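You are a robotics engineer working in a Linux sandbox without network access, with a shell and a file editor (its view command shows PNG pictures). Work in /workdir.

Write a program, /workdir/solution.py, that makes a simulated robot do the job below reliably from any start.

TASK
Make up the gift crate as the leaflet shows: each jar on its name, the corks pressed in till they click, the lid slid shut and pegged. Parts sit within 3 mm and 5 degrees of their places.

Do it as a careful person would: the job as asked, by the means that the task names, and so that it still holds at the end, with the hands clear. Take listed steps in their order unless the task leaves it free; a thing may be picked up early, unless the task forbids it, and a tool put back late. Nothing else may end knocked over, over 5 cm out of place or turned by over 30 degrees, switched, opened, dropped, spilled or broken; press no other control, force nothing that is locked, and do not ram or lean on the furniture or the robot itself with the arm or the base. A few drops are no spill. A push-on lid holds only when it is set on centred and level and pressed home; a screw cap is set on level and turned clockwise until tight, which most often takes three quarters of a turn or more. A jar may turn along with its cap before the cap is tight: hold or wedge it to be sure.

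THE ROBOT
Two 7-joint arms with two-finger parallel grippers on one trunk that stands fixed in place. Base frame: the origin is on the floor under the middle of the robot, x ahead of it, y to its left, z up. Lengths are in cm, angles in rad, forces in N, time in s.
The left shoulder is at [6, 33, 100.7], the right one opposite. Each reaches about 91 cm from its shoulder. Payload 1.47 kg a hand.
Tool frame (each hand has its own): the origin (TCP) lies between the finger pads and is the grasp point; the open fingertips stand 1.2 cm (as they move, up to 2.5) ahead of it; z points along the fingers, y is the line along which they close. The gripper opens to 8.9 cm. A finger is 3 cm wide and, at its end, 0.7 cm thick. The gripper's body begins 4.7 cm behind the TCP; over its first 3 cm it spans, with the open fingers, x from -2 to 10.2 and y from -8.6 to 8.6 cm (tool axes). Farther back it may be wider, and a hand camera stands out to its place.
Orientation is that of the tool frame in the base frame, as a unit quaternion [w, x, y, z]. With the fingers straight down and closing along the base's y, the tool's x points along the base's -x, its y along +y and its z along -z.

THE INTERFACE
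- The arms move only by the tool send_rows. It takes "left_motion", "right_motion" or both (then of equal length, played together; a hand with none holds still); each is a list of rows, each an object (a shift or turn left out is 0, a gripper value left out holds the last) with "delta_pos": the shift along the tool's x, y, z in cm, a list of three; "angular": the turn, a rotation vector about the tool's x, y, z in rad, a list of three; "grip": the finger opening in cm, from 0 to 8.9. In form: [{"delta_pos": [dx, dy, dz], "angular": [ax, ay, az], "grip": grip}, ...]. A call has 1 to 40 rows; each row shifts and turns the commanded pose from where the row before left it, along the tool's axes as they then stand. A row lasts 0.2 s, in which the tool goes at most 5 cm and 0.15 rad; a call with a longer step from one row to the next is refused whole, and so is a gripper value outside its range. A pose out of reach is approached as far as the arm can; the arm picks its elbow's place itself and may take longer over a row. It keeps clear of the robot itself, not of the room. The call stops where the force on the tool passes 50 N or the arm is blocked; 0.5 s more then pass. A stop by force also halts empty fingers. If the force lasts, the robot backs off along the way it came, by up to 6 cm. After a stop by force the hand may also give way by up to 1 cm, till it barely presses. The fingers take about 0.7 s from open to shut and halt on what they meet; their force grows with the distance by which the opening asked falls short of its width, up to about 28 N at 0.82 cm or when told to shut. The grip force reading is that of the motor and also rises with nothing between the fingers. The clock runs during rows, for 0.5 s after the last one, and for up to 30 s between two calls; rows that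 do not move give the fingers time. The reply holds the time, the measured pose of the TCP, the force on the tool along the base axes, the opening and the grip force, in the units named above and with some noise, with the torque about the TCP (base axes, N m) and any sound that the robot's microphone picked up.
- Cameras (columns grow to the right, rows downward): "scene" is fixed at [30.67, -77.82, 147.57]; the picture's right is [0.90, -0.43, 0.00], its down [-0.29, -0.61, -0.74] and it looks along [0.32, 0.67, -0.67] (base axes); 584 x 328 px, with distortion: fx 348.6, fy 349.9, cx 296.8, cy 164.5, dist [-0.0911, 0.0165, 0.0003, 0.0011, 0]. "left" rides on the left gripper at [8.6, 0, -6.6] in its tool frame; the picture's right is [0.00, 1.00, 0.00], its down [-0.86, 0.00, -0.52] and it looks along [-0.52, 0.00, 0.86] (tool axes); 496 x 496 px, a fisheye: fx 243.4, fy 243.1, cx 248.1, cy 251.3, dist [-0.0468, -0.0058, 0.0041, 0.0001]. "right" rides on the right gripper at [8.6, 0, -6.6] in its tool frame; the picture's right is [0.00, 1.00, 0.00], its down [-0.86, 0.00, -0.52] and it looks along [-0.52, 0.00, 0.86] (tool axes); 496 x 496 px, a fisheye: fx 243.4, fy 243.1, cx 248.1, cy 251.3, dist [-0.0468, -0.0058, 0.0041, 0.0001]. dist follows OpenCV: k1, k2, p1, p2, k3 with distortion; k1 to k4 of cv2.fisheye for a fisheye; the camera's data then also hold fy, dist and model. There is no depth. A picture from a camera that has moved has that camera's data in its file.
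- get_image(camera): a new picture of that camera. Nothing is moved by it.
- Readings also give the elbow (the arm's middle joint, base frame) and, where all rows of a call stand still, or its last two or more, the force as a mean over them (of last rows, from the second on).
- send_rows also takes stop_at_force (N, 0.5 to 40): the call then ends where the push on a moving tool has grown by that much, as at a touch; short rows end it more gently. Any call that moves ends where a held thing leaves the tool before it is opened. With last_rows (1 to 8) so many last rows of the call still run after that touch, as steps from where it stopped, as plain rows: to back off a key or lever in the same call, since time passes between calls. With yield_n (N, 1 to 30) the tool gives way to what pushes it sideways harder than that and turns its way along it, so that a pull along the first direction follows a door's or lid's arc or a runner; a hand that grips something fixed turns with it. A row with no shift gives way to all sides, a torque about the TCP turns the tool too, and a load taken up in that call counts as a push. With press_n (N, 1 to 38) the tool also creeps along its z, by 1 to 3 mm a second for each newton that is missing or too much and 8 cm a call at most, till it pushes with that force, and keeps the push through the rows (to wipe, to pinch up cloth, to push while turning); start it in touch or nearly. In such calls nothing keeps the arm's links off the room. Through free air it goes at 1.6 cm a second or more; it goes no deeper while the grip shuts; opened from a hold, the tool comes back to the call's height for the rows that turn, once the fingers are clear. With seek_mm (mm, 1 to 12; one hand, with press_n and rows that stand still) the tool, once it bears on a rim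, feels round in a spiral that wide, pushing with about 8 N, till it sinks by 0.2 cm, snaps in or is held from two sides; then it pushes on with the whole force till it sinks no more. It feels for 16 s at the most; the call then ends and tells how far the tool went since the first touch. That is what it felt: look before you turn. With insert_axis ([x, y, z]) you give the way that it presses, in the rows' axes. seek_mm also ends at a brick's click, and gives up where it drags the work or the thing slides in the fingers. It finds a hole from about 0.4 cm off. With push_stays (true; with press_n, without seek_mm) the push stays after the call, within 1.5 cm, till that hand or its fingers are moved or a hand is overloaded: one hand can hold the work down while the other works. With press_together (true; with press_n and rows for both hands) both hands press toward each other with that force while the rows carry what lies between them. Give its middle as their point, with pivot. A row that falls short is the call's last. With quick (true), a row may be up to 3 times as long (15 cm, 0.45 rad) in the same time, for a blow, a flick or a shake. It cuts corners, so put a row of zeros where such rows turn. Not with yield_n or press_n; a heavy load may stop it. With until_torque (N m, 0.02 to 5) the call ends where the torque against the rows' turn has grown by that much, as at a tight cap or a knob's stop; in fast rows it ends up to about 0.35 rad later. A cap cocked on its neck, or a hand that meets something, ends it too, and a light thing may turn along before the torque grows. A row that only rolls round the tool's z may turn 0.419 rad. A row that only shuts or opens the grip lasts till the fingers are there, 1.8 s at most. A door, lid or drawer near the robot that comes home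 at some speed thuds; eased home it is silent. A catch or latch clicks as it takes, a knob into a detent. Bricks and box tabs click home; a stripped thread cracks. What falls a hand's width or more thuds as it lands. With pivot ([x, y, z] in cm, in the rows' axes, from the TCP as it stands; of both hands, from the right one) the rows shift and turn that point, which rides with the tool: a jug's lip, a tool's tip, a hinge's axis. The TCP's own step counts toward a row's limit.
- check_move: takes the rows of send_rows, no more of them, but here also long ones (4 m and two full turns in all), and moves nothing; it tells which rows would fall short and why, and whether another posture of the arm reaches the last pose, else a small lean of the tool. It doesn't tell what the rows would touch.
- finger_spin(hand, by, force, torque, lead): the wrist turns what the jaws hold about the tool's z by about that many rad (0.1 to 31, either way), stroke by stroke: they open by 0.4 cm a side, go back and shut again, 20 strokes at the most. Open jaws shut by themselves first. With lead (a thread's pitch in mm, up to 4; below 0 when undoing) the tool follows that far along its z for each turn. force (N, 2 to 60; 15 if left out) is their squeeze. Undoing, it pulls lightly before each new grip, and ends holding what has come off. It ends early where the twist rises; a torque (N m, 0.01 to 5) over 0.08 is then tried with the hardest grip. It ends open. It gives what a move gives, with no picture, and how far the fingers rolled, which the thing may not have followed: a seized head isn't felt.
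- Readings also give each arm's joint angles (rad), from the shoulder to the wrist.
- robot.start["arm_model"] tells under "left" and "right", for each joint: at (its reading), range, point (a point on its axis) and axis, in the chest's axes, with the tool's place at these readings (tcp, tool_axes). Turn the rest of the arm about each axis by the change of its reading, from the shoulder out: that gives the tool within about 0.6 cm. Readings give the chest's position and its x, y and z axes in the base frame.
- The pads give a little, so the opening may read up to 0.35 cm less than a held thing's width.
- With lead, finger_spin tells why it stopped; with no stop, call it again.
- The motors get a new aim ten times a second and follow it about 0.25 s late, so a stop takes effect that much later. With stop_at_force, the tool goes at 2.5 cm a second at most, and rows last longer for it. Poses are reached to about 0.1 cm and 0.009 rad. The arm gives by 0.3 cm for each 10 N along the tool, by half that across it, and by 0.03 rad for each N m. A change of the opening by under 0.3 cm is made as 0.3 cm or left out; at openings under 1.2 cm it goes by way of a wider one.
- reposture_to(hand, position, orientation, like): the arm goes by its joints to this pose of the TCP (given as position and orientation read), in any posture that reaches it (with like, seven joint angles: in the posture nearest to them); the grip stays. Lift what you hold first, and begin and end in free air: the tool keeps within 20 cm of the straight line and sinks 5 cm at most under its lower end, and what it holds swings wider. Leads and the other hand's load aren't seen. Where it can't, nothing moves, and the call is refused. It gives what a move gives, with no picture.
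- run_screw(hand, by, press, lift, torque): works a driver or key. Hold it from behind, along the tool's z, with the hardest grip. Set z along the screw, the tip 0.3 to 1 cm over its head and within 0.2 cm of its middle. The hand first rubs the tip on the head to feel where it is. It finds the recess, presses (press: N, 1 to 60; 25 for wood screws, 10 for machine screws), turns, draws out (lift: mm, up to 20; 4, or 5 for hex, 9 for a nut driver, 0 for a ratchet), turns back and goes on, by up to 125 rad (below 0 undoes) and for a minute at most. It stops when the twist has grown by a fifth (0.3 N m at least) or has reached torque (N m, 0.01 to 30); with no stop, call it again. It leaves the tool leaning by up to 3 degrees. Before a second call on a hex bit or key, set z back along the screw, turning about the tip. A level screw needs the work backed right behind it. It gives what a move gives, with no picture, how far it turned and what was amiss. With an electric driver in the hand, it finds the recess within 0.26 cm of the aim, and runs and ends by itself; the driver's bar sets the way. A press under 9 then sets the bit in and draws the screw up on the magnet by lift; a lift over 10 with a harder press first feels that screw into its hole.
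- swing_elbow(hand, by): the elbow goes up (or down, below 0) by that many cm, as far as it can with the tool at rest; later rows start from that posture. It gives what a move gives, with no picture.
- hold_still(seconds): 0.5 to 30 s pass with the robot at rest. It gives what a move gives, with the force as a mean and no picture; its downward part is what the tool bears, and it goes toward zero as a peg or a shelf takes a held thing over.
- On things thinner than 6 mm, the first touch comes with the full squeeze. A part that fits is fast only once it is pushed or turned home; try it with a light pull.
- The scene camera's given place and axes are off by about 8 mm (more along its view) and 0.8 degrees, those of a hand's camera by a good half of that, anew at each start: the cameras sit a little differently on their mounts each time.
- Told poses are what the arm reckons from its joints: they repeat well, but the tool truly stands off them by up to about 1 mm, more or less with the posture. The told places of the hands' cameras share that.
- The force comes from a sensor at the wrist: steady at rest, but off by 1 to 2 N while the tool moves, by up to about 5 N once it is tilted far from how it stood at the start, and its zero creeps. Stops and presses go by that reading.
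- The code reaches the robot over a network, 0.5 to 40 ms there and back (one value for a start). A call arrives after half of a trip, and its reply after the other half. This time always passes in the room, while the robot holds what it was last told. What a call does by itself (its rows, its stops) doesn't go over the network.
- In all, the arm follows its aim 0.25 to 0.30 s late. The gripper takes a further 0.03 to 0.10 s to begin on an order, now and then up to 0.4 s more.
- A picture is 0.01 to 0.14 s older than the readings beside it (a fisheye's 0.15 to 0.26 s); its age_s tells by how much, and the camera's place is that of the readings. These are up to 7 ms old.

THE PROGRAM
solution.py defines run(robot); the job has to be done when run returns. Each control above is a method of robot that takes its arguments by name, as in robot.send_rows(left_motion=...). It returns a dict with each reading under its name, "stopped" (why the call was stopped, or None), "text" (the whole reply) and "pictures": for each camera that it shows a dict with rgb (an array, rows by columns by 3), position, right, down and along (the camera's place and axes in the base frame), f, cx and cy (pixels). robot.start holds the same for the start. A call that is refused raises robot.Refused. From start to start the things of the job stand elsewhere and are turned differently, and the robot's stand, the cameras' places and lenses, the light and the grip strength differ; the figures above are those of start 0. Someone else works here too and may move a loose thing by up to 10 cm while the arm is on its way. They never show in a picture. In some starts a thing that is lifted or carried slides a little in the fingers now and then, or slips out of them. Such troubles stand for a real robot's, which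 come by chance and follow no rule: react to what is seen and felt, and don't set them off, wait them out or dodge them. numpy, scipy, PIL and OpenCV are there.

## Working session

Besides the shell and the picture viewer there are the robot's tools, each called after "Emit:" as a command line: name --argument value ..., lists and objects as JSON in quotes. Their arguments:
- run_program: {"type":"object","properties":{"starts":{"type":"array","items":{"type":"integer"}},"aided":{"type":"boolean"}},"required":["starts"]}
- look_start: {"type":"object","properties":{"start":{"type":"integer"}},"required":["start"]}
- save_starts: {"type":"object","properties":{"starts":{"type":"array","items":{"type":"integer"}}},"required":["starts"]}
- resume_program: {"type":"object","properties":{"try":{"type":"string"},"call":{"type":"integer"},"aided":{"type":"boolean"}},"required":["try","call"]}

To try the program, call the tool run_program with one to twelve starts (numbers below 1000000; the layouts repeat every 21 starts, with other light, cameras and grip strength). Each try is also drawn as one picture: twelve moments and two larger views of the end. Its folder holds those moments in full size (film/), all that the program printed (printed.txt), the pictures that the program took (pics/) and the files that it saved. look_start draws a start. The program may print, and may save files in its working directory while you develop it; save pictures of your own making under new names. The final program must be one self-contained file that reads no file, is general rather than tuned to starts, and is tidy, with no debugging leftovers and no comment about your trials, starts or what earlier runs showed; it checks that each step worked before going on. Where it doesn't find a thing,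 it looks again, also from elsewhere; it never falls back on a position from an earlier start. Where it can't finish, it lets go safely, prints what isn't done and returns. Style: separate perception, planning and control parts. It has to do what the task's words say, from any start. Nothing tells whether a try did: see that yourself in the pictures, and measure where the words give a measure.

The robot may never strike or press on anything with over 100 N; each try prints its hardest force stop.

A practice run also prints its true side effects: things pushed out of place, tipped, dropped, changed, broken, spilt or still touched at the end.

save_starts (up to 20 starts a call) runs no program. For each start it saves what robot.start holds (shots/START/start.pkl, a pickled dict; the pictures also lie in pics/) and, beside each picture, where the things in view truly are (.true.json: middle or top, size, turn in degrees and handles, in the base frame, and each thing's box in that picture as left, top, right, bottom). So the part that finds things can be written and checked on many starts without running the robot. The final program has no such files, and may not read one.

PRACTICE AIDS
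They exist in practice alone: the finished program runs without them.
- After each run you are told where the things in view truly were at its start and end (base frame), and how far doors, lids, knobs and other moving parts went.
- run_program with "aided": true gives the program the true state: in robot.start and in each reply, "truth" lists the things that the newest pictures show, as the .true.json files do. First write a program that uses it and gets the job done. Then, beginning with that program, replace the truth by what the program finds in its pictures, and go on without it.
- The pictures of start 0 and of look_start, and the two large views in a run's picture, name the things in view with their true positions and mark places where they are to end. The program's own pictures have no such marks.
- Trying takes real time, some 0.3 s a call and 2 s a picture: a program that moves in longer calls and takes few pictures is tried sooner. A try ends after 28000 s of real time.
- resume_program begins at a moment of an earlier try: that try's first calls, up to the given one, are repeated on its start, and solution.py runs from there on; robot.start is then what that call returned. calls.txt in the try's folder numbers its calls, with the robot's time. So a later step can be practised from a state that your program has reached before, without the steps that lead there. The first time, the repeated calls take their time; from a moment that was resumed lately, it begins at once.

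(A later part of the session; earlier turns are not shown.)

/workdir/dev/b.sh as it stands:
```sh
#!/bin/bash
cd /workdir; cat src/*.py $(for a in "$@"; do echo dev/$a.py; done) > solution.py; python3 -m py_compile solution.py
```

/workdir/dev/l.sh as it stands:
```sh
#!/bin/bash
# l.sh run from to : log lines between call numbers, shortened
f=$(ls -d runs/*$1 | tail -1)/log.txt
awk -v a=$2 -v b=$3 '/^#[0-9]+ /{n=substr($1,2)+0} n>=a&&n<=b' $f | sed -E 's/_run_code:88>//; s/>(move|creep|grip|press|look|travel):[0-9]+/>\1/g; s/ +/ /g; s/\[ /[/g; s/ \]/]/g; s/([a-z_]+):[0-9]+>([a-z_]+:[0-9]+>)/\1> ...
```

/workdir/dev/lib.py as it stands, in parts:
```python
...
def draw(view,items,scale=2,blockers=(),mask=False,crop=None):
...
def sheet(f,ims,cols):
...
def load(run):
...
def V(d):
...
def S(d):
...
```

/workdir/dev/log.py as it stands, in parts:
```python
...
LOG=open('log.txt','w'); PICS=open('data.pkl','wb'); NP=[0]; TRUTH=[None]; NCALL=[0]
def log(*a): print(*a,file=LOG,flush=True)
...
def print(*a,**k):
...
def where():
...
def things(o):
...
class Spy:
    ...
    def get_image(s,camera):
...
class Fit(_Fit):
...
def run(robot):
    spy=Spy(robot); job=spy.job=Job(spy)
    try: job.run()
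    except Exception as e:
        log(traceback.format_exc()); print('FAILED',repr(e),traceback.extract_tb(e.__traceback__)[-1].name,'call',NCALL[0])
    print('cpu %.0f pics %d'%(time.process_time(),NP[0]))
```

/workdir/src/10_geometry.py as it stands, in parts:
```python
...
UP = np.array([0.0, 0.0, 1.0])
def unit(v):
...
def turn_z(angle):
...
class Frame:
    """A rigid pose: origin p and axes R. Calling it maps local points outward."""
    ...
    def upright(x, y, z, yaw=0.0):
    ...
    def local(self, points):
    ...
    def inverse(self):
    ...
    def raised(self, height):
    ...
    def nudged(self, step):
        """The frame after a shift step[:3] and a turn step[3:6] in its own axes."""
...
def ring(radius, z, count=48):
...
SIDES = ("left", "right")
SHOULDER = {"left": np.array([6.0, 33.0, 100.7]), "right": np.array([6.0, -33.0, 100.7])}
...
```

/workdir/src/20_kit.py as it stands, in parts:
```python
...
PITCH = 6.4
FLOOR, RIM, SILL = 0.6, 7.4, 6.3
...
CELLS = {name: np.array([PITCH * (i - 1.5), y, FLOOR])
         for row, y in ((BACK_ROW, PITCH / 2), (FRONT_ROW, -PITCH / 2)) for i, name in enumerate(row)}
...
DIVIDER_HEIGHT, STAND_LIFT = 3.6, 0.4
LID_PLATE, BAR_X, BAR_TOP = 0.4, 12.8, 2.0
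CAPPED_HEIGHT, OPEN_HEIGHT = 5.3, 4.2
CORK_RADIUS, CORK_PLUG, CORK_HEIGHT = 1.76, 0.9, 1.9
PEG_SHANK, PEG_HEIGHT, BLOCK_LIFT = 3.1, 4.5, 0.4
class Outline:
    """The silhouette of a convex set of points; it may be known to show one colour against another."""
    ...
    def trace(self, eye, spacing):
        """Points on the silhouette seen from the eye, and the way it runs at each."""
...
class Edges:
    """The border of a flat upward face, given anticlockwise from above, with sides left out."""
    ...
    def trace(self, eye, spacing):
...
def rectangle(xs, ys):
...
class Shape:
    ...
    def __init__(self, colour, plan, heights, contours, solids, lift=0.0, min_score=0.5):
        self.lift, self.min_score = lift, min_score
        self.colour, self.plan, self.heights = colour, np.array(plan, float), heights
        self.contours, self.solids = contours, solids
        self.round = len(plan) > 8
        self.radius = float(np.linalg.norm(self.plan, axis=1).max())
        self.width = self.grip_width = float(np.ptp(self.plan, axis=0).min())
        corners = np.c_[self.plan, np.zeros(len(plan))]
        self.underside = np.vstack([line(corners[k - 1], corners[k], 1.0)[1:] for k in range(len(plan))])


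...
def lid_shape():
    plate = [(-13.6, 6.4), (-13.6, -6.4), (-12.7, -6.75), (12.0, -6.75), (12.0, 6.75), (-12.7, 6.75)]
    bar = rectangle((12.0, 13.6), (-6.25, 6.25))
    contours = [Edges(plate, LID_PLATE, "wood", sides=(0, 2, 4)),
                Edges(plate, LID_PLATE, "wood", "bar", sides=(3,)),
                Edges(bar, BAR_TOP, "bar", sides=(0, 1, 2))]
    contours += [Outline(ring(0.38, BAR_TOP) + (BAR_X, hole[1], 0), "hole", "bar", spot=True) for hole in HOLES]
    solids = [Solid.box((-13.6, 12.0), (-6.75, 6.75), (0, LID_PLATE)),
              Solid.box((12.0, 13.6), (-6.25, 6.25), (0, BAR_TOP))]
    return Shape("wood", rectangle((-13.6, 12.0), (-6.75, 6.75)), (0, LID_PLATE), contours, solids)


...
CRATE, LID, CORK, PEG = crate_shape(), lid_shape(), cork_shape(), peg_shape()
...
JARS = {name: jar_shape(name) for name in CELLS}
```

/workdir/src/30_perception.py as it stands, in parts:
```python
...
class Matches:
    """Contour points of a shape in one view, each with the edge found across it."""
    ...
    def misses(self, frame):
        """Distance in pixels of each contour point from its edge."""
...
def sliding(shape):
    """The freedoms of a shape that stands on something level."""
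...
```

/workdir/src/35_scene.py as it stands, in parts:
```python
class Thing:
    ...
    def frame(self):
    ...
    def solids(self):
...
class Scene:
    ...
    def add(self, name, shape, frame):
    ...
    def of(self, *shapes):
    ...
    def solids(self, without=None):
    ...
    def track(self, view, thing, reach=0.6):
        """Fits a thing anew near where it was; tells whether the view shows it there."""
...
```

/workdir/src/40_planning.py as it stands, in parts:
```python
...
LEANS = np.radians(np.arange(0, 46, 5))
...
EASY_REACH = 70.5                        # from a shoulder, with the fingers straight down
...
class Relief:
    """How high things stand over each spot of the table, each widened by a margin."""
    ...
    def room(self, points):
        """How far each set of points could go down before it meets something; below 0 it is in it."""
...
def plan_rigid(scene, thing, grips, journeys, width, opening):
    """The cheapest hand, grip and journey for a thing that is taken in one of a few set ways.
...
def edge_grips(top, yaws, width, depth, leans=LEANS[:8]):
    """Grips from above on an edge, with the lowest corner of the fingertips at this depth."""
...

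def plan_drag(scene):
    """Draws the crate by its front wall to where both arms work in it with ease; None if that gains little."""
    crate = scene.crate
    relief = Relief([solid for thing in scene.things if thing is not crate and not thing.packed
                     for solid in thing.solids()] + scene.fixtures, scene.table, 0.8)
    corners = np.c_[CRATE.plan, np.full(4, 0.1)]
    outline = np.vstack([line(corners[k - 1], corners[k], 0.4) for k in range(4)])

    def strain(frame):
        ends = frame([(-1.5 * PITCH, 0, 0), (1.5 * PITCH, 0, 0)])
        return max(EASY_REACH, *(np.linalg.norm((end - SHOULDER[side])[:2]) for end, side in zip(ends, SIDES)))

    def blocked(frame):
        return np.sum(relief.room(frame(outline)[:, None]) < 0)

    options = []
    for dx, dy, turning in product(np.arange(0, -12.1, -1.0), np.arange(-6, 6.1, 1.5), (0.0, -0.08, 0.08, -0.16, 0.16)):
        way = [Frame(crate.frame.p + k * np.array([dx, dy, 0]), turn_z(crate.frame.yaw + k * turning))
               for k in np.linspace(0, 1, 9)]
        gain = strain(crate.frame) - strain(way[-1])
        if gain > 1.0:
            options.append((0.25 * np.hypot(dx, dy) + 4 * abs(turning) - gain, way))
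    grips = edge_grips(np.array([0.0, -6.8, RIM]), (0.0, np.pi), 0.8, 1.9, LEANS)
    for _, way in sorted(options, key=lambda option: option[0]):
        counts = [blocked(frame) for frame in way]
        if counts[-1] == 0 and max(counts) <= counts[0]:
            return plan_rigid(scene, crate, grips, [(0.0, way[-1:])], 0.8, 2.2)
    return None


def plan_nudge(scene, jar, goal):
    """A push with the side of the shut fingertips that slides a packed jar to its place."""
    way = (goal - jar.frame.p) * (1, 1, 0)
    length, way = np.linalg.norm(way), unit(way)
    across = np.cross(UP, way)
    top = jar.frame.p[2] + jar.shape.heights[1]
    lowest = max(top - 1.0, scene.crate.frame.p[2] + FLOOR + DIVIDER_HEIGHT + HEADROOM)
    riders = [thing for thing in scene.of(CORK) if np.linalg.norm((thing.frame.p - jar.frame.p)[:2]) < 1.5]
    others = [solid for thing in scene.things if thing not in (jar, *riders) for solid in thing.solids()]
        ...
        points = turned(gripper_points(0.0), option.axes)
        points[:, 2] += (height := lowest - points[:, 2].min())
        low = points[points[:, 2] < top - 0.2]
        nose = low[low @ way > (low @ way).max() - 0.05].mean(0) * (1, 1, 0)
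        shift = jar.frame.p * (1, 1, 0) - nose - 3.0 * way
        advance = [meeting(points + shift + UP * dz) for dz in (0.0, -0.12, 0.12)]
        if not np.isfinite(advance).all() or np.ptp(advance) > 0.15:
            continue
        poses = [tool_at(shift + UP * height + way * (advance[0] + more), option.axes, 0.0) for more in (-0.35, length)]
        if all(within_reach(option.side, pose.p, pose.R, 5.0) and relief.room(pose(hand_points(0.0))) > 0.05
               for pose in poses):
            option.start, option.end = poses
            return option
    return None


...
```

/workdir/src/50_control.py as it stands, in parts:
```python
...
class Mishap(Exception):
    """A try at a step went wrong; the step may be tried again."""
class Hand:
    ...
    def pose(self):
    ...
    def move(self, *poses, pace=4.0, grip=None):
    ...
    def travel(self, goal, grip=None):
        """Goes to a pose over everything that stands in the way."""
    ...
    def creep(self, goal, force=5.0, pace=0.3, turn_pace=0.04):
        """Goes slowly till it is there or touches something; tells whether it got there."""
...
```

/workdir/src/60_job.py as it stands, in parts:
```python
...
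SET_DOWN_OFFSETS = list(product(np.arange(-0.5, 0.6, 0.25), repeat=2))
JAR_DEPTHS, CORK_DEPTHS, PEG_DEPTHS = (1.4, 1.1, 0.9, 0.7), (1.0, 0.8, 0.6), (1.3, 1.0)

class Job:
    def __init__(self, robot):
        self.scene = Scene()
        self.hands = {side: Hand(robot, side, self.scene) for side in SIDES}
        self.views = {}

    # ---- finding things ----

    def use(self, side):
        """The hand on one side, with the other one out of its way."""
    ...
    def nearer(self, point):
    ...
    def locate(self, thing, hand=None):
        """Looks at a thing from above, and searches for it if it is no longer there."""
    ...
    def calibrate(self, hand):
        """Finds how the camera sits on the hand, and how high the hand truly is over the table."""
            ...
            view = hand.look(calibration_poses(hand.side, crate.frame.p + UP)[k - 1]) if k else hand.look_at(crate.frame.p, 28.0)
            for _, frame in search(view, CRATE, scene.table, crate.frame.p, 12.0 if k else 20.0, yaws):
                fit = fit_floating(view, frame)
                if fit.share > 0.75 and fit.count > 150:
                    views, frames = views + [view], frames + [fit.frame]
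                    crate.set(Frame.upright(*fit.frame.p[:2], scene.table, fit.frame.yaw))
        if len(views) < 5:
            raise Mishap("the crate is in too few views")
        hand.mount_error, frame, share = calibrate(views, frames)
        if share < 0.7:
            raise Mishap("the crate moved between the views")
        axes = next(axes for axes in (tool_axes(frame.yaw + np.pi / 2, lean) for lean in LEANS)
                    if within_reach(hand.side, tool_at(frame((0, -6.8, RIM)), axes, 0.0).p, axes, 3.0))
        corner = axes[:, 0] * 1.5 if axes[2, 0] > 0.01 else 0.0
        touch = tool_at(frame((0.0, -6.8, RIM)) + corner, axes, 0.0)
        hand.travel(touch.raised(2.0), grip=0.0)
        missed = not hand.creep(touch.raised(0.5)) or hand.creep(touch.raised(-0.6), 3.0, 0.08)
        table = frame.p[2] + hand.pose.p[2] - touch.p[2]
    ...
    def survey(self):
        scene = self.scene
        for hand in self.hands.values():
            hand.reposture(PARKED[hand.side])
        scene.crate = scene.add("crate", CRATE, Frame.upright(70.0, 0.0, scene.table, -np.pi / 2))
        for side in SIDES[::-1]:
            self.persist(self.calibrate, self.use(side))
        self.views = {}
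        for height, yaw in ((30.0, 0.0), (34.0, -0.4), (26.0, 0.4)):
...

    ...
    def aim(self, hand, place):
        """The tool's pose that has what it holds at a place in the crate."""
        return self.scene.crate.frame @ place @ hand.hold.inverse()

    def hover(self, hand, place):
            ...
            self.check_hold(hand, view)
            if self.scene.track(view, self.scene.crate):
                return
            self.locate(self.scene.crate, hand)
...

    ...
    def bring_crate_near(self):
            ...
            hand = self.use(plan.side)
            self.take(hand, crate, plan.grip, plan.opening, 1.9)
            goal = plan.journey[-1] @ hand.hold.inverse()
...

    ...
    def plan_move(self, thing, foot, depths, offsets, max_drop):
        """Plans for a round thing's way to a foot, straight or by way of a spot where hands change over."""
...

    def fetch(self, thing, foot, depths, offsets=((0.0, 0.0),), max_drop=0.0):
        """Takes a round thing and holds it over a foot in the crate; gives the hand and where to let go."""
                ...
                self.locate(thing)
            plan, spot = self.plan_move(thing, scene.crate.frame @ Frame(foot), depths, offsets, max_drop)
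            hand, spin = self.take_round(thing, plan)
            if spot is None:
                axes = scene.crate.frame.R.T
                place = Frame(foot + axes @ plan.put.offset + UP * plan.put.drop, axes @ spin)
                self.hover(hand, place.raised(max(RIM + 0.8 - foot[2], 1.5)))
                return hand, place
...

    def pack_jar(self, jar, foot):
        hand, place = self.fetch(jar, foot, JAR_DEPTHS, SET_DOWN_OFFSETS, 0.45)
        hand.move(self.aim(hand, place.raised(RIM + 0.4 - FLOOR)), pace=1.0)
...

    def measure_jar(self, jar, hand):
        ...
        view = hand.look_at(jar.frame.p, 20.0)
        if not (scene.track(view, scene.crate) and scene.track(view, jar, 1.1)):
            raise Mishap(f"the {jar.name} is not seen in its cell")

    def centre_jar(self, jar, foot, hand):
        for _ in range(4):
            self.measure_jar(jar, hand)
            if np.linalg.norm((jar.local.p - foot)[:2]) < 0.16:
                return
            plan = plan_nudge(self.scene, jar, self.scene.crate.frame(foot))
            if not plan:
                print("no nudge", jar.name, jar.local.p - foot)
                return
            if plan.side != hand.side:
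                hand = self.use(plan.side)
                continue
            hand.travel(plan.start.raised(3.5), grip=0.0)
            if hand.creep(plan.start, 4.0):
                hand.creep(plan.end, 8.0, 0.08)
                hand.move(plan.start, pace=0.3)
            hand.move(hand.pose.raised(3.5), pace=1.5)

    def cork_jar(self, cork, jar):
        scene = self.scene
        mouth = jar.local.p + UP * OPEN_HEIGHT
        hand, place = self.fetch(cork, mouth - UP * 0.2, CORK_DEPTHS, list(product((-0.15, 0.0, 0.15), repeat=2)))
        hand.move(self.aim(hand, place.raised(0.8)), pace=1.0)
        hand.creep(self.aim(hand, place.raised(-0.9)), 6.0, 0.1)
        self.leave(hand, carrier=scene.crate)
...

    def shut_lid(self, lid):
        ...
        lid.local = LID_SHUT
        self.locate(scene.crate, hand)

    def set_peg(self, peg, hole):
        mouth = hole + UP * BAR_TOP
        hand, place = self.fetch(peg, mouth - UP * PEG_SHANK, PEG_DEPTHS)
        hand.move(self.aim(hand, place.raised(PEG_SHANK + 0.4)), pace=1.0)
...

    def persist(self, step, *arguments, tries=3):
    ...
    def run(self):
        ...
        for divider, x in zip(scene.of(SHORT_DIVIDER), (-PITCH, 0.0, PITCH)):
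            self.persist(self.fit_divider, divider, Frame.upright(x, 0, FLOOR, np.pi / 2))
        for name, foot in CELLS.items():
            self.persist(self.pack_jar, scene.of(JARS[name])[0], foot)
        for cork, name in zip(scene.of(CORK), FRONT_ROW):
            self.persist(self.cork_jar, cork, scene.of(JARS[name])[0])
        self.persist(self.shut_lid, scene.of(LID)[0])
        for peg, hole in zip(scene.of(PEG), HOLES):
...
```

```bash
cd /workdir
cat > dev/ed.py <<'E'
import re
def sub(f,a,b,n=1):
    f='/workdir/src/'+f if '/' not in f else f
    s=open(f).read(); assert a in s,(f,a); open(f,'w').write(s.replace(a,b) if n==0 else s.replace(a,b,n))
def cut(f,a,b,new):
    """replace from marker a up to (not including) marker b"""
    f='/workdir/src/'+f if '/' not in f else f
    s=open(f).read(); i=s.index(a); j=len(s) if b is None else s.index(b,i+1); open(f,'w').write(s[:i]+new+s[j:])
E
python3 - <<'E'
exec(open('dev/ed.py').read())
sub('20_kit.py',"1.76, 0.9, 1.9","1.76, 0.75, 1.9")
sub('20_kit.py',"""                Edges(bar, BAR_TOP, "bar", sides=(0, 1, 2))]
""","""                Edges(bar, BAR_TOP, "bar", sides=(0, 1, 2)),
                Edges(rectangle((-10.45, 8.75), (-4.6, 4.6)), LID_PLATE, "bar", "wood")]
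""")
cut('40_planning.py','def plan_drag','def plan_nudge','''def plan_drag(scene):
    """Draws the crate by its front wall to where both arms work in it with ease; None if that gains little."""
    crate = scene.crate
    loose = [thing for thing in scene.things if thing is not crate and not thing.packed]

    def strain(frame):
        """How far the crate's ends are beyond easy reach, and how much it crowds the loose things."""
        ends = frame([(-1.5 * PITCH, 0, 0), (1.5 * PITCH, 0, 0)])
        total = max(0.0, *(np.linalg.norm((end - SHOULDER[side])[:2]) - EASY_REACH for end, side in zip(ends, SIDES)))
        for thing in loose:
            plan = frame.local(thing.frame(thing.shape.underside))[:, :2]
            gap = np.linalg.norm(plan - np.clip(plan, CRATE.plan.min(0), CRATE.plan.max(0)), axis=1).min()
            total += 3.0 * max(0.0, (4.2 if thing.shape.width < 1 else 1.5) - gap)
        return total

    now, options = strain(crate.frame), []
    if now <= 1.0:
        return None
    for dx, dy, turning in product(np.arange(4, -12.1, -1.0), np.arange(-6, 6.1, 1.5), (0.0, -0.08, 0.08, -0.16, 0.16)):
        way = [Frame(crate.frame.p + k * np.array([dx, dy, 0]), turn_z(crate.frame.yaw + k * turning))
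               for k in np.linspace(0, 1, 9)]
        gain = now - strain(way[-1])
        if gain > 1.0:
            options.append((0.25 * np.hypot(dx, dy) + 4 * abs(turning) - gain, way))
    relief = Relief([solid for thing in loose for solid in thing.solids()] + scene.fixtures, scene.table, 0.8)
    grips = edge_grips(np.array([0.0, -6.8, RIM]), (0.0, np.pi), 0.8, 1.2, LEANS)
    for _, way in sorted(options, key=lambda option: option[0]):
        counts = [np.sum(relief.room(frame.raised(0.1)(CRATE.underside)[:, None]) < 0) for frame in way]
        if counts[-1] == 0 and max(counts) <= counts[0]:
            return plan_rigid(scene, crate, grips, [(0.0, way[-1:])], 0.8, 2.2)
    return None


''')
sub('20_kit.py',"corners[k], 1.0)[1:]","corners[k], 0.5)[1:]")
f='60_job.py'
sub(f,"""        hand.mount_error, frame, share = calibrate(views, frames)
""","""        _, frame, share = calibrate(views, frames)
""")
sub(f,"plan.grip, plan.opening, 1.9)","plan.grip, plan.opening, 1.2)")
sub(f,"""        self.views = {}

    # ---- finding""","""        self.views = {}
        self.base = None     # what things are being put into: the crate, and at the end its lid

    # ---- finding""")
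sub(f,'scene.crate = scene.add("crate"','self.base = scene.crate = scene.add("crate"')
sub(f,"return self.scene.crate.frame @ place @ hand.hold.inverse()","return self.base.frame @ place @ hand.hold.inverse()")
sub(f,"            if self.scene.track(view, self.scene.crate):\n                return","            if self.scene.track(view, self.base):\n                return")
sub(f,"self.plan_move(thing, scene.crate.frame @ Frame(foot)","self.plan_move(thing, self.base.frame @ Frame(foot)")
sub(f,"axes = scene.crate.frame.R.T","axes = self.base.frame.R.T")
sub(f,"place.raised(max(RIM + 0.8 - foot[2], 1.5))","place.raised(clear)")
sub(f,"def fetch(self, thing, foot, depths,","def fetch(self, thing, foot, clear, depths,")
sub(f,"self.fetch(jar, foot, JAR","self.fetch(jar, foot, RIM + 0.8 - FLOOR, JAR")
sub(f,"self.fetch(cork, mouth - UP * 0.2, CORK","self.fetch(cork, mouth - UP * 0.6, 3.8, CORK")
sub(f,"place.raised(0.8)), pace=1.0)\n        hand.creep(self.aim(hand, place.raised(-0.9)), 6.0","place.raised(1.1)), pace=1.0)\n        hand.creep(self.aim(hand, place.raised(-0.4)), 6.0")
sub(f,"""        mouth = hole + UP * BAR_TOP
        hand, place = self.fetch(peg, mouth - UP * PEG_SHANK, PEG_DEPTHS)""","""        hand, place = self.fetch(peg, np.array([BAR_X, hole[1], BAR_TOP - PEG_SHANK]), PEG_SHANK + 1.2, PEG_DEPTHS)""")
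sub(f,"""        self.locate(scene.crate, hand)

    def set_peg""","""        scene.track(self.locate(scene.crate, hand), lid)
        self.base = lid

    def set_peg""")
cut(f,"    def centre_jar","    def cork_jar",'''    def centre_jar(self, jar, foot, hand):
        """Nudges a jar to the middle of its cell, adding to each push what the one before fell short by."""
        further = 0.1
        self.measure_jar(jar, hand)
        for _ in range(4):
            goal, before = self.scene.crate.frame(foot), jar.local.p
            plan = np.linalg.norm((before - foot)[:2]) > JAR_TOLERANCE and plan_nudge(self.scene, jar, goal, further)
            if not plan:
                break
            if plan.side != hand.side:
                hand = self.use(plan.side)
                self.measure_jar(jar, hand)
                continue
            hand.travel(plan.start.raised(3.5), grip=0.0)
            if hand.creep(plan.start, 4.0):
                hand.creep(plan.end, 8.0, 0.08)
                hand.move(plan.start, pace=0.3)
            hand.move(hand.pose.raised(3.5), pace=1.5)
            self.measure_jar(jar, hand)
            further = np.clip(further + (foot - jar.local.p) @ unit(foot - before), -0.1, 0.45)
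        print("jar", jar.name, (jar.local.p - foot)[:2], file=LOG)

''')
sub(f,"JAR_DEPTHS, CORK","JAR_TOLERANCE = 0.15\nJAR_DEPTHS, CORK")
sub('40_planning.py',"def plan_nudge(scene, jar, goal):","def plan_nudge(scene, jar, goal, further):")
sub('40_planning.py',"for more in (-0.35, length)]","for more in (-0.3, length + further)]")
sub(f,"""            self.persist(self.fit_divider, divider, Frame.upright(x, 0, FLOOR, np.pi / 2))
""","""            self.persist(self.fit_divider, divider, Frame.upright(x, 0, FLOOR, np.pi / 2))
        self.persist(self.bring_crate_near)
""")
sub(f,"""        self.persist(self.shut_lid,""","""        for name, foot in CELLS.items():
            self.persist(self.centre_jar, scene.of(JARS[name])[0], foot, self.nearer(scene.crate.frame(foot) + (0, 4, 0)))
        self.persist(self.shut_lid,""")
sub(f,"""        if not (scene.track(view, scene.crate) and scene.track(view, jar, 1.1)):
            raise Mishap(f"the {jar.name} is not seen in its cell")
""","""        top = next((cork for cork in scene.of(CORK) if np.linalg.norm((cork.frame.p - jar.frame.p)[:2]) < 1.5), jar)
        if not (scene.track(view, scene.crate) and scene.track(view, top, 1.1)):
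            raise Mishap(f"the {jar.name} is not seen in its cell")
        jar.local = Frame((*top.local.p[:2], FLOOR))
""")
sub('dev/log.py',"""        log(traceback.format_exc()); print""","""        log(traceback.format_exc())
        try:
            for s in SIDES: spy.get_image(s)
        except Exception: pass
        print""")
E
cat > dev/t.py <<'E'
exec(open('/workdir/dev/lib.py').read())
D=load('014_start9'); ims=[]
for n in (89,92,94,97,100):
    d=D[n]; v=V(d); sc=S(d); lid=sc.of(LID)[0]
    f=Fit([v],LID,lid.frame,sliding(LID),sc.solids(lid)); print(f.frame.p-lid.frame.p,f.share,f.count,f.doubt)
    if n>92: ims.append(draw(v,[(LID,f.frame)],1 if n==94 else 2,sc.solids(lid),crop=None if n==94 else (lid.frame((9,0,0)),248)))
sheet('v/a.png',ims,3)
E
rm v/a.png; python3 dev/t.py
```

```text
[0.107 0.047 0.   ] 0.972027972027972 139 [0.024 0.014 0.003]
[-0.027 -0.054  0.   ] 0.9655172413793104 168 [0.016 0.014 0.002]
[-0.043  0.116  0.   ] 0.8954545454545455 197 [0.017 0.017 0.002]
[-0.025  0.107  0.   ] 0.705 141 [0.015 0.018 0.002]
[ 0.064 -0.062  0.   ] 0.702020202020202 139 [0.019 0.015 0.002]
```

View /workdir/v/a.png

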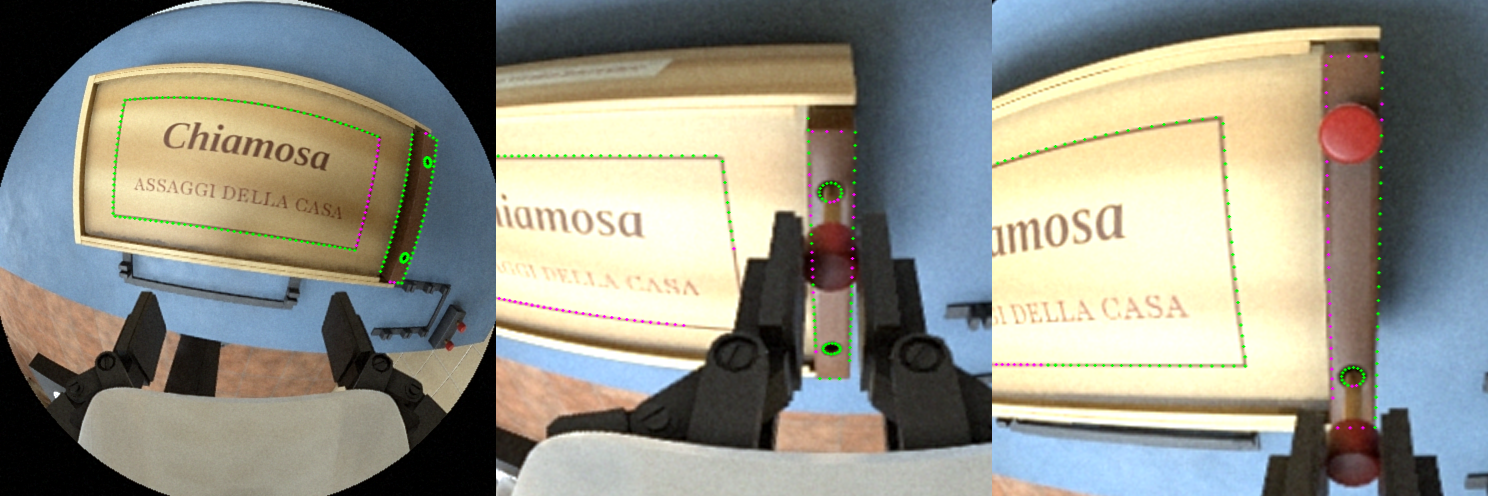

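```bash
cd /workdir; cat > dev/t.py <<'E'
exec(open('/workdir/dev/lib.py').read())
def model(q):
    px0,px1,py,pz,b0,b1,by,bz,hx,hr=q
    plate = [(-13.6, 6.4), (-13.6, -6.4), (-12.7, -6.75), (12.0, -6.75), (12.0, 6.75), (-12.7, 6.75)]
    bar=rectangle((b0,b1),(-by,by))
    return [Edges(plate, pz, "wood", sides=(0, 2, 4)),Edges(bar,bz,'bar',sides=(0,1,2)),Edges(bar,bz,'bar','wood',sides=(3,)),Edges(rectangle((px0,px1),(-py,py)),pz,'bar','wood')]+[Outline(ring(hr,bz)+(hx,y,0),'hole','bar') for y in(4,-4)]
items=[]
for run,ns in (('014_start9',None),('014_start1',None)):
    D=load(run)
    for d in D:
        sc=S(d); L=sc.of(LID)
        if not L or d['side']!='right': continue
        v=V(d); lid=L[0]
        if np.linalg.norm(v.eye.p-lid.frame((9,0,0)))>26 or lid is sc.held: continue
        bl=sc.solids(lid)+(sc.held.solids() if sc.held else [])
        f=Fit([v],LID,lid.frame,sliding(LID),bl)
        if f.count>100: items.append([v,f.frame,bl,(run,d['n'],lid.packed)])
print([i[3][1:] for i in items])
q=np.array([-10.45,8.8,4.6,0.4,12.0,13.6,6.25,2.0,12.8,0.38]); x=np.r_[q,np.zeros(4*len(items))]
def fr(x,k): s=x[10+4*k:14+4*k]; return items[k][1].nudged(np.r_[s[:3],0,0,s[3]])
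for it in range(3):
    M=[]
    for k,(v,f,bl,_) in enumerate(items):
        for j,c in enumerate(model(x[:10])):
            m=Matches(v,LID,fr(x,k),3,bl,[c])
            if len(m.points)==0: continue
            eye=fr(x,k).local(v.eye.p); P0=c.trace(eye,0.45)[0]; idx=[np.linalg.norm(P0-p,axis=1).argmin() for p in m.points]
            J=[]
            for a in range(10):
                qq=x[:10].copy(); qq[a]+=1e-3; P1=model(qq)[j].trace(eye,0.45)[0]
                d=(P1-P0)[idx]/1e-3 if len(P1)==len(P0) else 0*m.points
                J.append(np.where(np.abs(d)<3,d,0))
            M.append((k,m,m.points.copy(),np.array(J)))
    q0=x[:10].copy()
    def res(x):
        out=[]
        for k,m,P,J in M:
            m.points=P+np.tensordot(x[:10]-q0,J,1); out.append(m.misses(fr(x,k))*m.weights)
        return np.concatenate(out+[x[12::4]/0.02,(x[:10]-q)/0.5])
    x=least_squares(res,x,loss='cauchy',f_scale=0.5).x
    print(x[:10],x[12::4])
E
python3 dev/t.py
```

```text
[(87, False), (88, False), (94, True), (97, True), (100, True), (101, True), (102, True), (103, True), (104, True), (105, True), (26, False), (30, False), (90, False), (91, False), (97, True), (100, True), (101, True), (102, True), (103, True), (104, True), (105, True)]
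[-10.578   8.834   4.661   0.398  11.989  13.598   6.336   1.901  12.716   0.365] [-0.098  0.005  0.007  0.128  0.061 -0.001  0.05  -0.002  0.029 -0.02   0.003  0.199 -0.096 -0.001 -0.017  0.112 -0.002  0.101 -0.024  0.112 -0.022]
[-10.581   8.832   4.663   0.394  11.99   13.599   6.327   1.899  12.717   0.36 ] [-0.096  0.006  0.003  0.129  0.061  0.001  0.049 -0.001  0.031 -0.02   0.003  0.215 -0.094 -0.002 -0.016  0.114 -0.001  0.103 -0.022  0.111 -0.02 ]
[-10.581   8.833   4.663   0.394  11.99   13.6     6.325   1.9    12.717   0.359] [-0.096  0.006  0.004  0.128  0.061  0.     0.049 -0.002  0.031 -0.021  0.003  0.215 -0.094 -0.001 -0.016  0.114 -0.001  0.103 -0.023  0.11  -0.02 ]
```

```bash
cd /workdir; python3 - <<'E'
exec(open('dev/ed.py').read())
sub('20_kit.py',"rectangle((-10.45, 8.75), (-4.6, 4.6))","rectangle((-10.58, 8.83), (-4.66, 4.66))")
sub('20_kit.py',"LID_PLATE, BAR_X, BAR_TOP = 0.4, 12.8, 2.0","LID_PLATE, BAR_X, BAR_TOP = 0.4, 12.75, 1.93")
sub('20_kit.py',"rectangle((12.0, 13.6), (-6.25, 6.25))\n","rectangle((12.0, 13.6), (-6.3, 6.3))\n")
sub('20_kit.py',"ring(0.38, BAR_TOP)","ring(0.36, BAR_TOP)")
E
dev/b.sh log
```

```text
(no output)
```

Emit:
run_program --starts '[0,2,3,4,5,6,7,8]' --aided true

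```text
start 0: the program ran to its end; ended at 114 s after 62 calls; force stops 0; side effects: none; picture: runs/015_start0/film.png
truly, at the start (base frame, cm): gift crate middle [72.2, -6.0, 77.7], turned -101.0 degrees; long divider middle [53.6, -8.5, 76.2], turned -85.0 degrees; short divider middle [58.5, -25.5, 76.2], turned -6.0 degrees; short divider middle [58.1, -29.8, 76.2], turned -6.0 degrees; short divider middle [57.7, -34.2, 76.2], turned -6.0 degrees; pesto jar middle [78.1, 38.9, 76.6], turned -59.0 degrees; olive jar middle [84.9, 29.3, 76.6], turned -82.0 degrees; pepper jar middle [78.2, 22.2, 76.6], turned -71.0 degrees; honey jar middle [78.7, 13.4, 76.6], turned -77.0 degrees; salt jar middle [71.1, 37.9, 76.1], turned -102.0 degrees; chilli jar middle [68.9, 28.4, 76.1], turned -93.0 degrees; juniper jar middle [69.3, 21.7, 76.1], turned -102.0 degrees; saffron jar middle [66.6, 13.8, 76.1], turned -99.0 degrees; sliding lid middle [76.0, -37.8, 75.0], turned -83.0 degrees; lid peg middle [54.4, -46.2, 76.6], turned -98.0 degrees; lid peg middle [58.3, -46.7, 76.6], turned -98.0 degrees
truly, at the end (base frame, cm): gift crate middle [79.4, -6.5, 77.7], turned -101.0 degrees; long divider middle [53.6, -8.5, 76.2], turned -85.0 degrees; short divider middle [58.5, -25.5, 76.2], turned -6.0 degrees; short divider middle [58.1, -29.8, 76.2], turned -6.0 degrees; short divider middle [57.7, -34.2, 76.2], turned -6.0 degrees; pesto jar middle [78.1, 38.9, 76.6], turned -59.0 degrees; olive jar middle [84.9, 29.3, 76.6], turned -82.0 degrees; pepper jar middle [78.2, 22.2, 76.6], turned -71.0 degrees; honey jar middle [78.7, 13.4, 76.6], turned -77.0 degrees; salt jar middle [71.1, 37.9, 76.1], turned -102.0 degrees; chilli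 jar middle [68.9, 28.4, 76.1], turned -93.0 degrees; juniper jar middle [69.3, 21.7, 76.1], turned -102.0 degrees; saffron jar middle [66.6, 13.8, 76.1], turned -99.0 degrees; sliding lid middle [76.0, -37.8, 75.0], turned -83.0 degrees; lid peg middle [54.4, -46.2, 76.6], turned -98.0 degrees; lid peg middle [58.3, -46.7, 76.6], turned -98.0 degrees
Trying again: the crate is no longer where it was.
Trying again: the crate is no longer where it was.
FAILED Mishap('the crate is no longer where it was') take call 62
cpu 18 pics 26

start 2: the program ran to its end; ended at 179 s after 93 calls; force stops 0; side effects: none; picture: runs/015_start2/film.png
truly, at the start (base frame, cm): gift crate middle [72.5, -3.6, 77.7], turned -93.0 degrees; long divider middle [58.7, -8.4, 76.2], turned -97.0 degrees; short divider middle [56.8, -27.2, 76.2], turned -1.0 degrees; short divider middle [56.8, -31.6, 76.2], turned -1.0 degrees; short divider middle [56.7, -36.0, 76.2], turned -1.0 degrees; pesto jar middle [75.0, 36.5, 76.6], turned -95.0 degrees; olive jar middle [76.2, 29.1, 76.6], turned -81.0 degrees; pepper jar middle [82.5, 23.6, 76.6], turned -93.0 degrees; honey jar middle [74.3, 20.1, 76.6], turned -79.0 degrees; salt jar middle [67.6, 38.8, 76.1], turned -78.0 degrees; chilli jar middle [67.4, 29.4, 76.1], turned -78.0 degrees; juniper jar middle [66.8, 22.9, 76.1], turned -86.0 degrees; saffron jar middle [65.8, 15.5, 76.1], turned -106.0 degrees; sliding lid middle [75.1, -39.4, 75.0], turned -87.0 degrees; lid peg middle [55.5, -47.3, 76.6], turned -106.0 degrees; lid peg middle [59.3, -48.4, 76.6], turned -106.0 degrees
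truly, at the end (base frame, cm): gift crate middle [72.4, -2.1, 77.7], turned -88.0 degrees; long divider middle [72.4, -1.7, 76.4], turned -88.0 degrees; short divider middle [56.8, -27.2, 76.2], turned -1.0 degrees; short divider middle [56.8, -31.6, 76.2], turned -1.0 degrees; short divider middle [66.1, -20.1, 74.1], turned 21.0 degrees; pesto jar middle [75.0, 36.5, 76.6], turned -95.0 degrees; olive jar middle [76.2, 29.1, 76.6], turned -81.0 degrees; pepper jar middle [82.5, 23.6, 76.6], turned -93.0 degrees; honey jar middle [74.3, 20.1, 76.6], turned -79.0 degrees; salt jar middle [67.6, 38.8, 76.1], turned -78.0 degrees; chilli jar middle [67.4, 29.4, 76.1], turned -78.0 degrees; juniper jar middle [66.8, 22.9, 76.1], turned -86.0 degrees; saffron jar middle [65.8, 15.5, 76.1], turned -106.0 degrees; sliding lid middle [75.1, -39.4, 75.0], turned -87.0 degrees; lid peg middle [55.5, -47.3, 76.6], turned -106.0 degrees; lid peg middle [59.3, -48.4, 76.6], turned -106.0 degrees
Trying again: the right arm was stopped: stopped in row 18 (right hand): the held thing left the tool; the commanded pose is now the measured one.
FAILED Mishap('the right arm was stopped: stopped in row 18 (right hand): the held thing left the tool; the commanded pose is now the measured one') move call 93
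cpu 18 pics 30

start 3: the program ran to its end; ended at 186 s after 96 calls; force stops 0; side effects: none; picture: runs/015_start3/film.png
truly, at the start (base frame, cm): gift crate middle [71.7, -4.9, 77.7], turned -105.0 degrees; long divider middle [54.2, -2.1, 76.2], turned -82.0 degrees; short divider middle [57.6, -27.5, 76.2], turned 3.0 degrees; short divider middle [57.8, -31.9, 76.2], turned 3.0 degrees; short divider middle [58.1, -36.3, 76.2], turned 3.0 degrees; pesto jar middle [83.9, 26.5, 76.6], turned -113.0 degrees; olive jar middle [83.4, 19.2, 76.6], turned -78.0 degrees; pepper jar middle [76.6, 23.5, 76.6], turned -87.0 degrees; honey jar middle [76.5, 16.3, 76.6], turned -83.0 degrees; salt jar middle [76.3, 38.5, 76.1], turned -74.0 degrees; chilli jar middle [67.0, 29.0, 76.1], turned -117.0 degrees; juniper jar middle [69.4, 21.2, 76.1], turned -99.0 degrees; saffron jar middle [66.1, 14.7, 76.1], turned -90.0 degrees; sliding lid middle [77.0, -39.4, 75.0], turned -89.0 degrees; lid peg middle [54.1, -47.3, 76.6], turned -120.0 degrees; lid peg middle [57.6, -49.3, 76.6], turned -120.0 degrees
truly, at the end (base frame, cm): gift crate middle [69.7, -4.9, 77.7], turned -96.0 degrees; long divider middle [69.7, -4.5, 76.4], turned -96.0 degrees; short divider middle [57.3, -27.6, 76.2], turned 3.0 degrees; short divider middle [57.8, -31.9, 76.2], turned 3.0 degrees; short divider middle [58.1, -36.3, 76.2], turned 3.0 degrees; pesto jar middle [83.9, 26.5, 76.6], turned -113.0 degrees; olive jar middle [83.4, 19.2, 76.6], turned -78.0 degrees; pepper jar middle [76.6, 23.5, 76.6], turned -87.0 degrees; honey jar middle [76.5, 16.3, 76.6], turned -83.0 degrees; salt jar middle [76.3, 38.5, 76.1], turned -74.0 degrees; chilli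 jar middle [67.0, 29.0, 76.1], turned -117.0 degrees; juniper jar middle [69.4, 21.2, 76.1], turned -99.0 degrees; saffron jar middle [66.1, 14.7, 76.1], turned -90.0 degrees; sliding lid middle [77.0, -39.4, 75.0], turned -89.0 degrees; lid peg middle [54.1, -47.3, 76.6], turned -120.0 degrees; lid peg middle [57.6, -49.3, 76.6], turned -120.0 degrees
Trying again: the right arm was stopped: stopped in row 8 (right hand): the held thing left the tool; the commanded pose is now the measured one.
FAILED Mishap('the right arm was stopped: stopped in row 8 (right hand): the held thing left the tool; the commanded pose is now the measured one') move call 96
cpu 18 pics 31

start 4: the program ran to its end; ended at 137 s after 71 calls; force stops 0; side effects: taster long is still touched; picture: runs/015_start4/film.png
truly, at the start (base frame, cm): gift crate middle [72.3, -4.8, 77.7], turned -91.0 degrees; long divider middle [60.5, -5.9, 76.2], turned -91.0 degrees; short divider middle [58.0, -24.3, 76.2], turned -2.0 degrees; short divider middle [57.9, -28.7, 76.2], turned -2.0 degrees; short divider middle [57.7, -33.1, 76.2], turned -2.0 degrees; pesto jar middle [77.4, 36.2, 76.6], turned -70.0 degrees; olive jar middle [77.7, 28.9, 76.6], turned -84.0 degrees; pepper jar middle [74.8, 22.3, 76.6], turned -76.0 degrees; honey jar middle [80.4, 14.8, 76.6], turned -84.0 degrees; salt jar middle [66.3, 37.9, 76.1], turned -86.0 degrees; chilli jar middle [66.2, 29.1, 76.1], turned -86.0 degrees; juniper jar middle [66.6, 21.4, 76.1], turned -93.0 degrees; saffron jar middle [73.3, 13.6, 76.1], turned -87.0 degrees; sliding lid middle [81.3, -39.0, 75.0], turned -95.0 degrees; lid peg middle [57.5, -48.9, 76.6], turned -80.0 degrees; lid peg middle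 [61.4, -48.2, 76.6], turned -80.0 degrees
truly, at the end (base frame, cm): gift crate middle [72.3, -4.8, 77.7], turned -84.0 degrees; long divider middle [72.3, -4.5, 76.4], turned -87.0 degrees; short divider middle [58.0, -24.3, 76.2], turned -2.0 degrees; short divider middle [57.9, -28.7, 76.2], turned -2.0 degrees; short divider middle [57.7, -33.1, 76.2], turned -2.0 degrees; pesto jar middle [77.4, 36.2, 76.6], turned -70.0 degrees; olive jar middle [77.7, 28.9, 76.6], turned -84.0 degrees; pepper jar middle [74.8, 22.3, 76.6], turned -76.0 degrees; honey jar middle [80.4, 14.8, 76.6], turned -84.0 degrees; salt jar middle [66.3, 37.9, 76.1], turned -86.0 degrees; chilli jar middle [66.2, 29.1, 76.1], turned -86.0 degrees; juniper jar middle [66.6, 21.4, 76.1], turned -93.0 degrees; saffron jar middle [73.3, 13.6, 76.1], turned -87.0 degrees; sliding lid middle [81.3, -39.0, 75.0], turned -95.0 degrees; lid peg middle [57.5, -48.9, 76.6], turned -80.0 degrees; lid peg middle [61.4, -48.2, 76.6], turned -80.0 degrees
Trying again: the long divider did not go down its guides.
FAILED Mishap('the long divider did not go down its guides') fit_divider call 71
cpu 16 pics 26

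start 5: the program ran to its end; ended at 1097 s after 548 calls; force stops 0; side effects: none; picture: runs/015_start5/film.png
truly, at the start (base frame, cm): gift crate middle [75.6, -3.9, 77.7], turned -97.0 degrees; long divider middle [60.2, -8.0, 76.2], turned -87.0 degrees; short divider middle [56.9, -25.4, 76.2], turned 4.0 degrees; short divider middle [57.3, -29.8, 76.2], turned 4.0 degrees; short divider middle [57.6, -34.1, 76.2], turned 4.0 degrees; pesto jar middle [86.3, 38.5, 76.6], turned -77.0 degrees; olive jar middle [77.4, 33.0, 76.6], turned -88.0 degrees; pepper jar middle [83.4, 20.0, 76.6], turned -81.0 degrees; honey jar middle [74.2, 19.3, 76.6], turned -101.0 degrees; salt jar middle [76.8, 39.6, 76.1], turned -106.0 degrees; chilli jar middle [66.5, 33.7, 76.1], turned -95.0 degrees; juniper jar middle [67.4, 21.8, 76.1], turned -66.0 degrees; saffron jar middle [66.1, 15.2, 76.1], turned -93.0 degrees; sliding lid middle [72.9, -39.4, 75.0], turned -90.0 degrees; lid peg middle [58.3, -50.4, 76.6], turned -81.0 degrees; lid peg middle [62.2, -49.8, 76.6], turned -81.0 degrees
truly, at the end (base frame, cm): gift crate middle [71.6, -3.8, 77.7], turned -88.0 degrees; long divider middle [71.6, -3.3, 76.4], turned -88.0 degrees; short divider middle [71.8, -9.8, 76.4], turned 2.0 degrees; short divider middle [71.4, 3.0, 76.4], turned 2.0 degrees; short divider middle [71.7, -3.3, 76.4], turned 2.0 degrees; pesto jar middle [74.5, 6.3, 77.2], turned -28.0 degrees; olive jar middle [74.6, 0.0, 77.2], turned -93.0 degrees; pepper jar middle [74.9, -6.5, 77.2], turned -86.0 degrees; honey jar middle [75.1, -12.7, 77.2], turned -129.0 degrees; salt jar middle [68.1, 6.2, 76.7], turned -143.0 degrees; chilli jar middle [68.4,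 -0.3, 76.7], turned -100.0 degrees; juniper jar middle [68.4, -6.6, 76.7], turned -72.0 degrees; sliding lid middle [71.7, -4.2, 81.4], turned -88.0 degrees; lid peg middle [68.2, -17.1, 81.4], turned -64.0 degrees; lid peg middle [76.2, -16.8, 81.4], turned -64.0 degrees; cork middle [68.8, -13.0, 79.0], turned -106.0 degrees
cpu 44 pics 120

start 6: the program ran to its end; ended at 1208 s after 633 calls; force stops 0; side effects: none; picture: runs/015_start6/film.png
truly, at the start (base frame, cm): gift crate middle [70.8, -3.1, 77.7], turned -90.0 degrees; long divider middle [55.8, -3.3, 76.2], turned -101.0 degrees; short divider middle [58.5, -28.4, 76.2], turned 0.0 degrees; short divider middle [58.5, -32.8, 76.2], turned 0.0 degrees; short divider middle [58.4, -37.2, 76.2], turned 0.0 degrees; pesto jar middle [86.0, 28.1, 76.6], turned -114.0 degrees; olive jar middle [78.7, 32.9, 76.6], turned -116.0 degrees; pepper jar middle [85.7, 18.1, 76.6], turned -81.0 degrees; honey jar middle [74.7, 19.3, 76.6], turned -69.0 degrees; salt jar middle [67.9, 38.2, 76.1], turned -110.0 degrees; chilli jar middle [67.1, 29.2, 76.1], turned -63.0 degrees; juniper jar middle [74.5, 26.1, 76.1], turned -83.0 degrees; saffron jar middle [67.2, 19.8, 76.1], turned -85.0 degrees; sliding lid middle [73.6, -37.1, 75.0], turned -91.0 degrees; lid peg middle [56.1, -49.4, 76.6], turned -80.0 degrees; lid peg middle [60.0, -48.7, 76.6], turned -80.0 degrees
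truly, at the end (base frame, cm): gift crate middle [71.2, 14.1, 77.7], turned -90.0 degrees; long divider middle [71.2, 14.5, 76.4], turned -90.0 degrees; short divider middle [71.2, 8.1, 76.4], turned 0.0 degrees; short divider middle [71.2, 21.0, 76.4], turned 0.0 degrees; short divider middle [71.2, 14.6, 76.4], turned 0.0 degrees; pesto jar middle [74.3, 24.3, 77.2], turned -69.0 degrees; olive jar middle [74.2, 17.9, 77.2], turned -131.0 degrees; pepper jar middle [74.4, 11.3, 77.2], turned -88.0 degrees; honey jar middle [74.3, 4.9, 77.2], turned -106.0 degrees; salt jar middle [67.8, 24.3, 76.7], turned -152.0 degrees; chilli jar middle [68.0, 17.8, 76.7], turned -72.0 degrees; juniper jar middle [67.9, 11.3, 76.7], turned -91.0 degrees; saffron jar middle [68.1, 5.0, 76.7], turned -69.0 degrees; sliding lid middle [71.1, -4.4, 81.3], turned -90.0 degrees; lid peg middle [56.1, -49.4, 76.6], turned -80.0 degrees; lid peg middle [60.0, -48.7, 76.6], turned -80.0 degrees
Trying again: a wood part is nowhere to be seen.
Trying again: a wood part is nowhere to be seen.
FAILED Mishap('a wood part is nowhere to be seen') find call 633
cpu 70 pics 177

start 7: the program ran to its end; ended at 798 s after 403 calls; force stops 0; side effects: none; picture: runs/015_start7/film.png
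truly, at the start (base frame, cm): gift crate middle [71.5, -3.6, 77.7], turned -85.0 degrees; long divider middle [55.9, -1.8, 76.2], turned -91.0 degrees; short divider middle [58.0, -28.8, 76.2], turned 1.0 degrees; short divider middle [58.1, -33.2, 76.2], turned 1.0 degrees; short divider middle [58.2, -37.6, 76.2], turned 1.0 degrees; pesto jar middle [75.4, 39.2, 76.6], turned -124.0 degrees; olive jar middle [78.6, 29.4, 76.6], turned -56.0 degrees; pepper jar middle [79.3, 21.2, 76.6], turned -88.0 degrees; honey jar middle [78.5, 15.2, 76.6], turned -98.0 degrees; salt jar middle [66.9, 37.6, 76.1], turned -96.0 degrees; chilli jar middle [71.0, 30.8, 76.1], turned -103.0 degrees; juniper jar middle [70.7, 21.7, 76.1], turned -77.0 degrees; saffron jar middle [70.1, 15.5, 76.1], turned -88.0 degrees; sliding lid middle [75.2, -40.4, 75.0], turned -94.0 degrees; lid peg middle [55.6, -47.0, 76.6], turned -59.0 degrees; lid peg middle [59.0, -45.0, 76.6], turned -59.0 degrees
truly, at the end (base frame, cm): gift crate middle [71.8, -3.6, 77.7], turned -85.0 degrees; long divider middle [71.8, -3.2, 76.4], turned -85.0 degrees; short divider middle [72.3, -9.6, 76.4], turned 5.0 degrees; short divider middle [71.2, 3.2, 76.4], turned 5.0 degrees; short divider middle [71.7, -3.2, 76.4], turned 5.0 degrees; pesto jar middle [74.1, 6.6, 77.2], turned -74.0 degrees; olive jar middle [74.6, 0.2, 77.2], turned -67.0 degrees; pepper jar middle [75.2, -6.1, 77.2], turned -46.0 degrees; honey jar middle [75.6, -12.4, 77.2], turned -93.0 degrees; salt jar middle [67.8, 6.1, 76.7], turned -137.0 degrees; chilli jar middle [68.1, -0.4, 76.7], turned -107.0 degrees; juniper jar middle [68.8, -6.7, 76.7], turned -130.0 degrees; saffron jar middle [69.6, -12.9, 76.7], turned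 -58.0 degrees; sliding lid middle [75.2, -40.4, 75.0], turned -94.0 degrees; lid peg middle [55.6, -47.0, 76.6], turned -59.0 degrees; lid peg middle [59.0, -45.0, 76.6], turned -59.0 degrees
Trying again: the saffron jar is not seen in its cell.
Trying again: the saffron jar is not seen in its cell.
FAILED Mishap('the saffron jar is not seen in its cell') measure_jar call 403
cpu 37 pics 96

start 8: the program ran to its end; ended at 1133 s after 551 calls; force stops 0; side effects: taster peg1 is still touched; picture: runs/015_start8/film.png
truly, at the start (base frame, cm): gift crate middle [72.2, -4.2, 77.7], turned -88.0 degrees; long divider middle [57.1, -9.1, 76.2], turned -67.0 degrees; short divider middle [58.1, -27.1, 76.2], turned -2.0 degrees; short divider middle [57.9, -31.5, 76.2], turned -2.0 degrees; short divider middle [57.7, -35.9, 76.2], turned -2.0 degrees; pesto jar middle [83.6, 35.3, 76.6], turned -98.0 degrees; olive jar middle [74.6, 33.8, 76.6], turned -97.0 degrees; pepper jar middle [77.9, 26.2, 76.6], turned -77.0 degrees; honey jar middle [74.6, 17.8, 76.6], turned -63.0 degrees; salt jar middle [67.2, 40.8, 76.1], turned -112.0 degrees; chilli jar middle [67.0, 30.6, 76.1], turned -108.0 degrees; juniper jar middle [67.4, 22.0, 76.1], turned -91.0 degrees; saffron jar middle [66.3, 14.7, 76.1], turned -109.0 degrees; sliding lid middle [74.1, -38.1, 75.0], turned -90.0 degrees; lid peg middle [57.2, -48.8, 76.6], turned -68.0 degrees; lid peg middle [60.9, -47.3, 76.6], turned -68.0 degrees
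truly, at the end (base frame, cm): gift crate middle [72.3, -4.1, 77.7], turned -85.0 degrees; long divider middle [72.3, -3.7, 76.4], turned -85.0 degrees; short divider middle [72.3, -3.6, 76.4], turned 5.0 degrees; short divider middle [71.7, 2.7, 76.4], turned 5.0 degrees; pesto jar middle [74.4, 5.9, 77.2], turned -48.0 degrees; olive jar middle [75.2, -0.2, 77.2], turned -99.0 degrees; chilli jar middle [69.1, -0.7, 76.7], turned -111.0 degrees; sliding lid middle [72.7, -8.5, 81.4], turned -84.0 degrees; lid peg middle [57.2, -48.8, 76.6], turned -68.0 degrees; lid peg middle [65.6, -5.2, 84.3], turned -48.0 degrees; cork middle [68.3, 5.3, 79.0], turned -143.0 degrees; divider rest middle [57.2, -9.0, 74.8], turned -68.0 degrees; divider rack middle [57.9, -31.5, 74.8], turned -2.0 degrees; leaflet middle [102.5, -5.1, 87.3], turned -107.0 degrees
Trying again: the crate can't be made out.
FAILED Mishap("the crate can't be made out") hover call 551
cpu 45 pics 126
```

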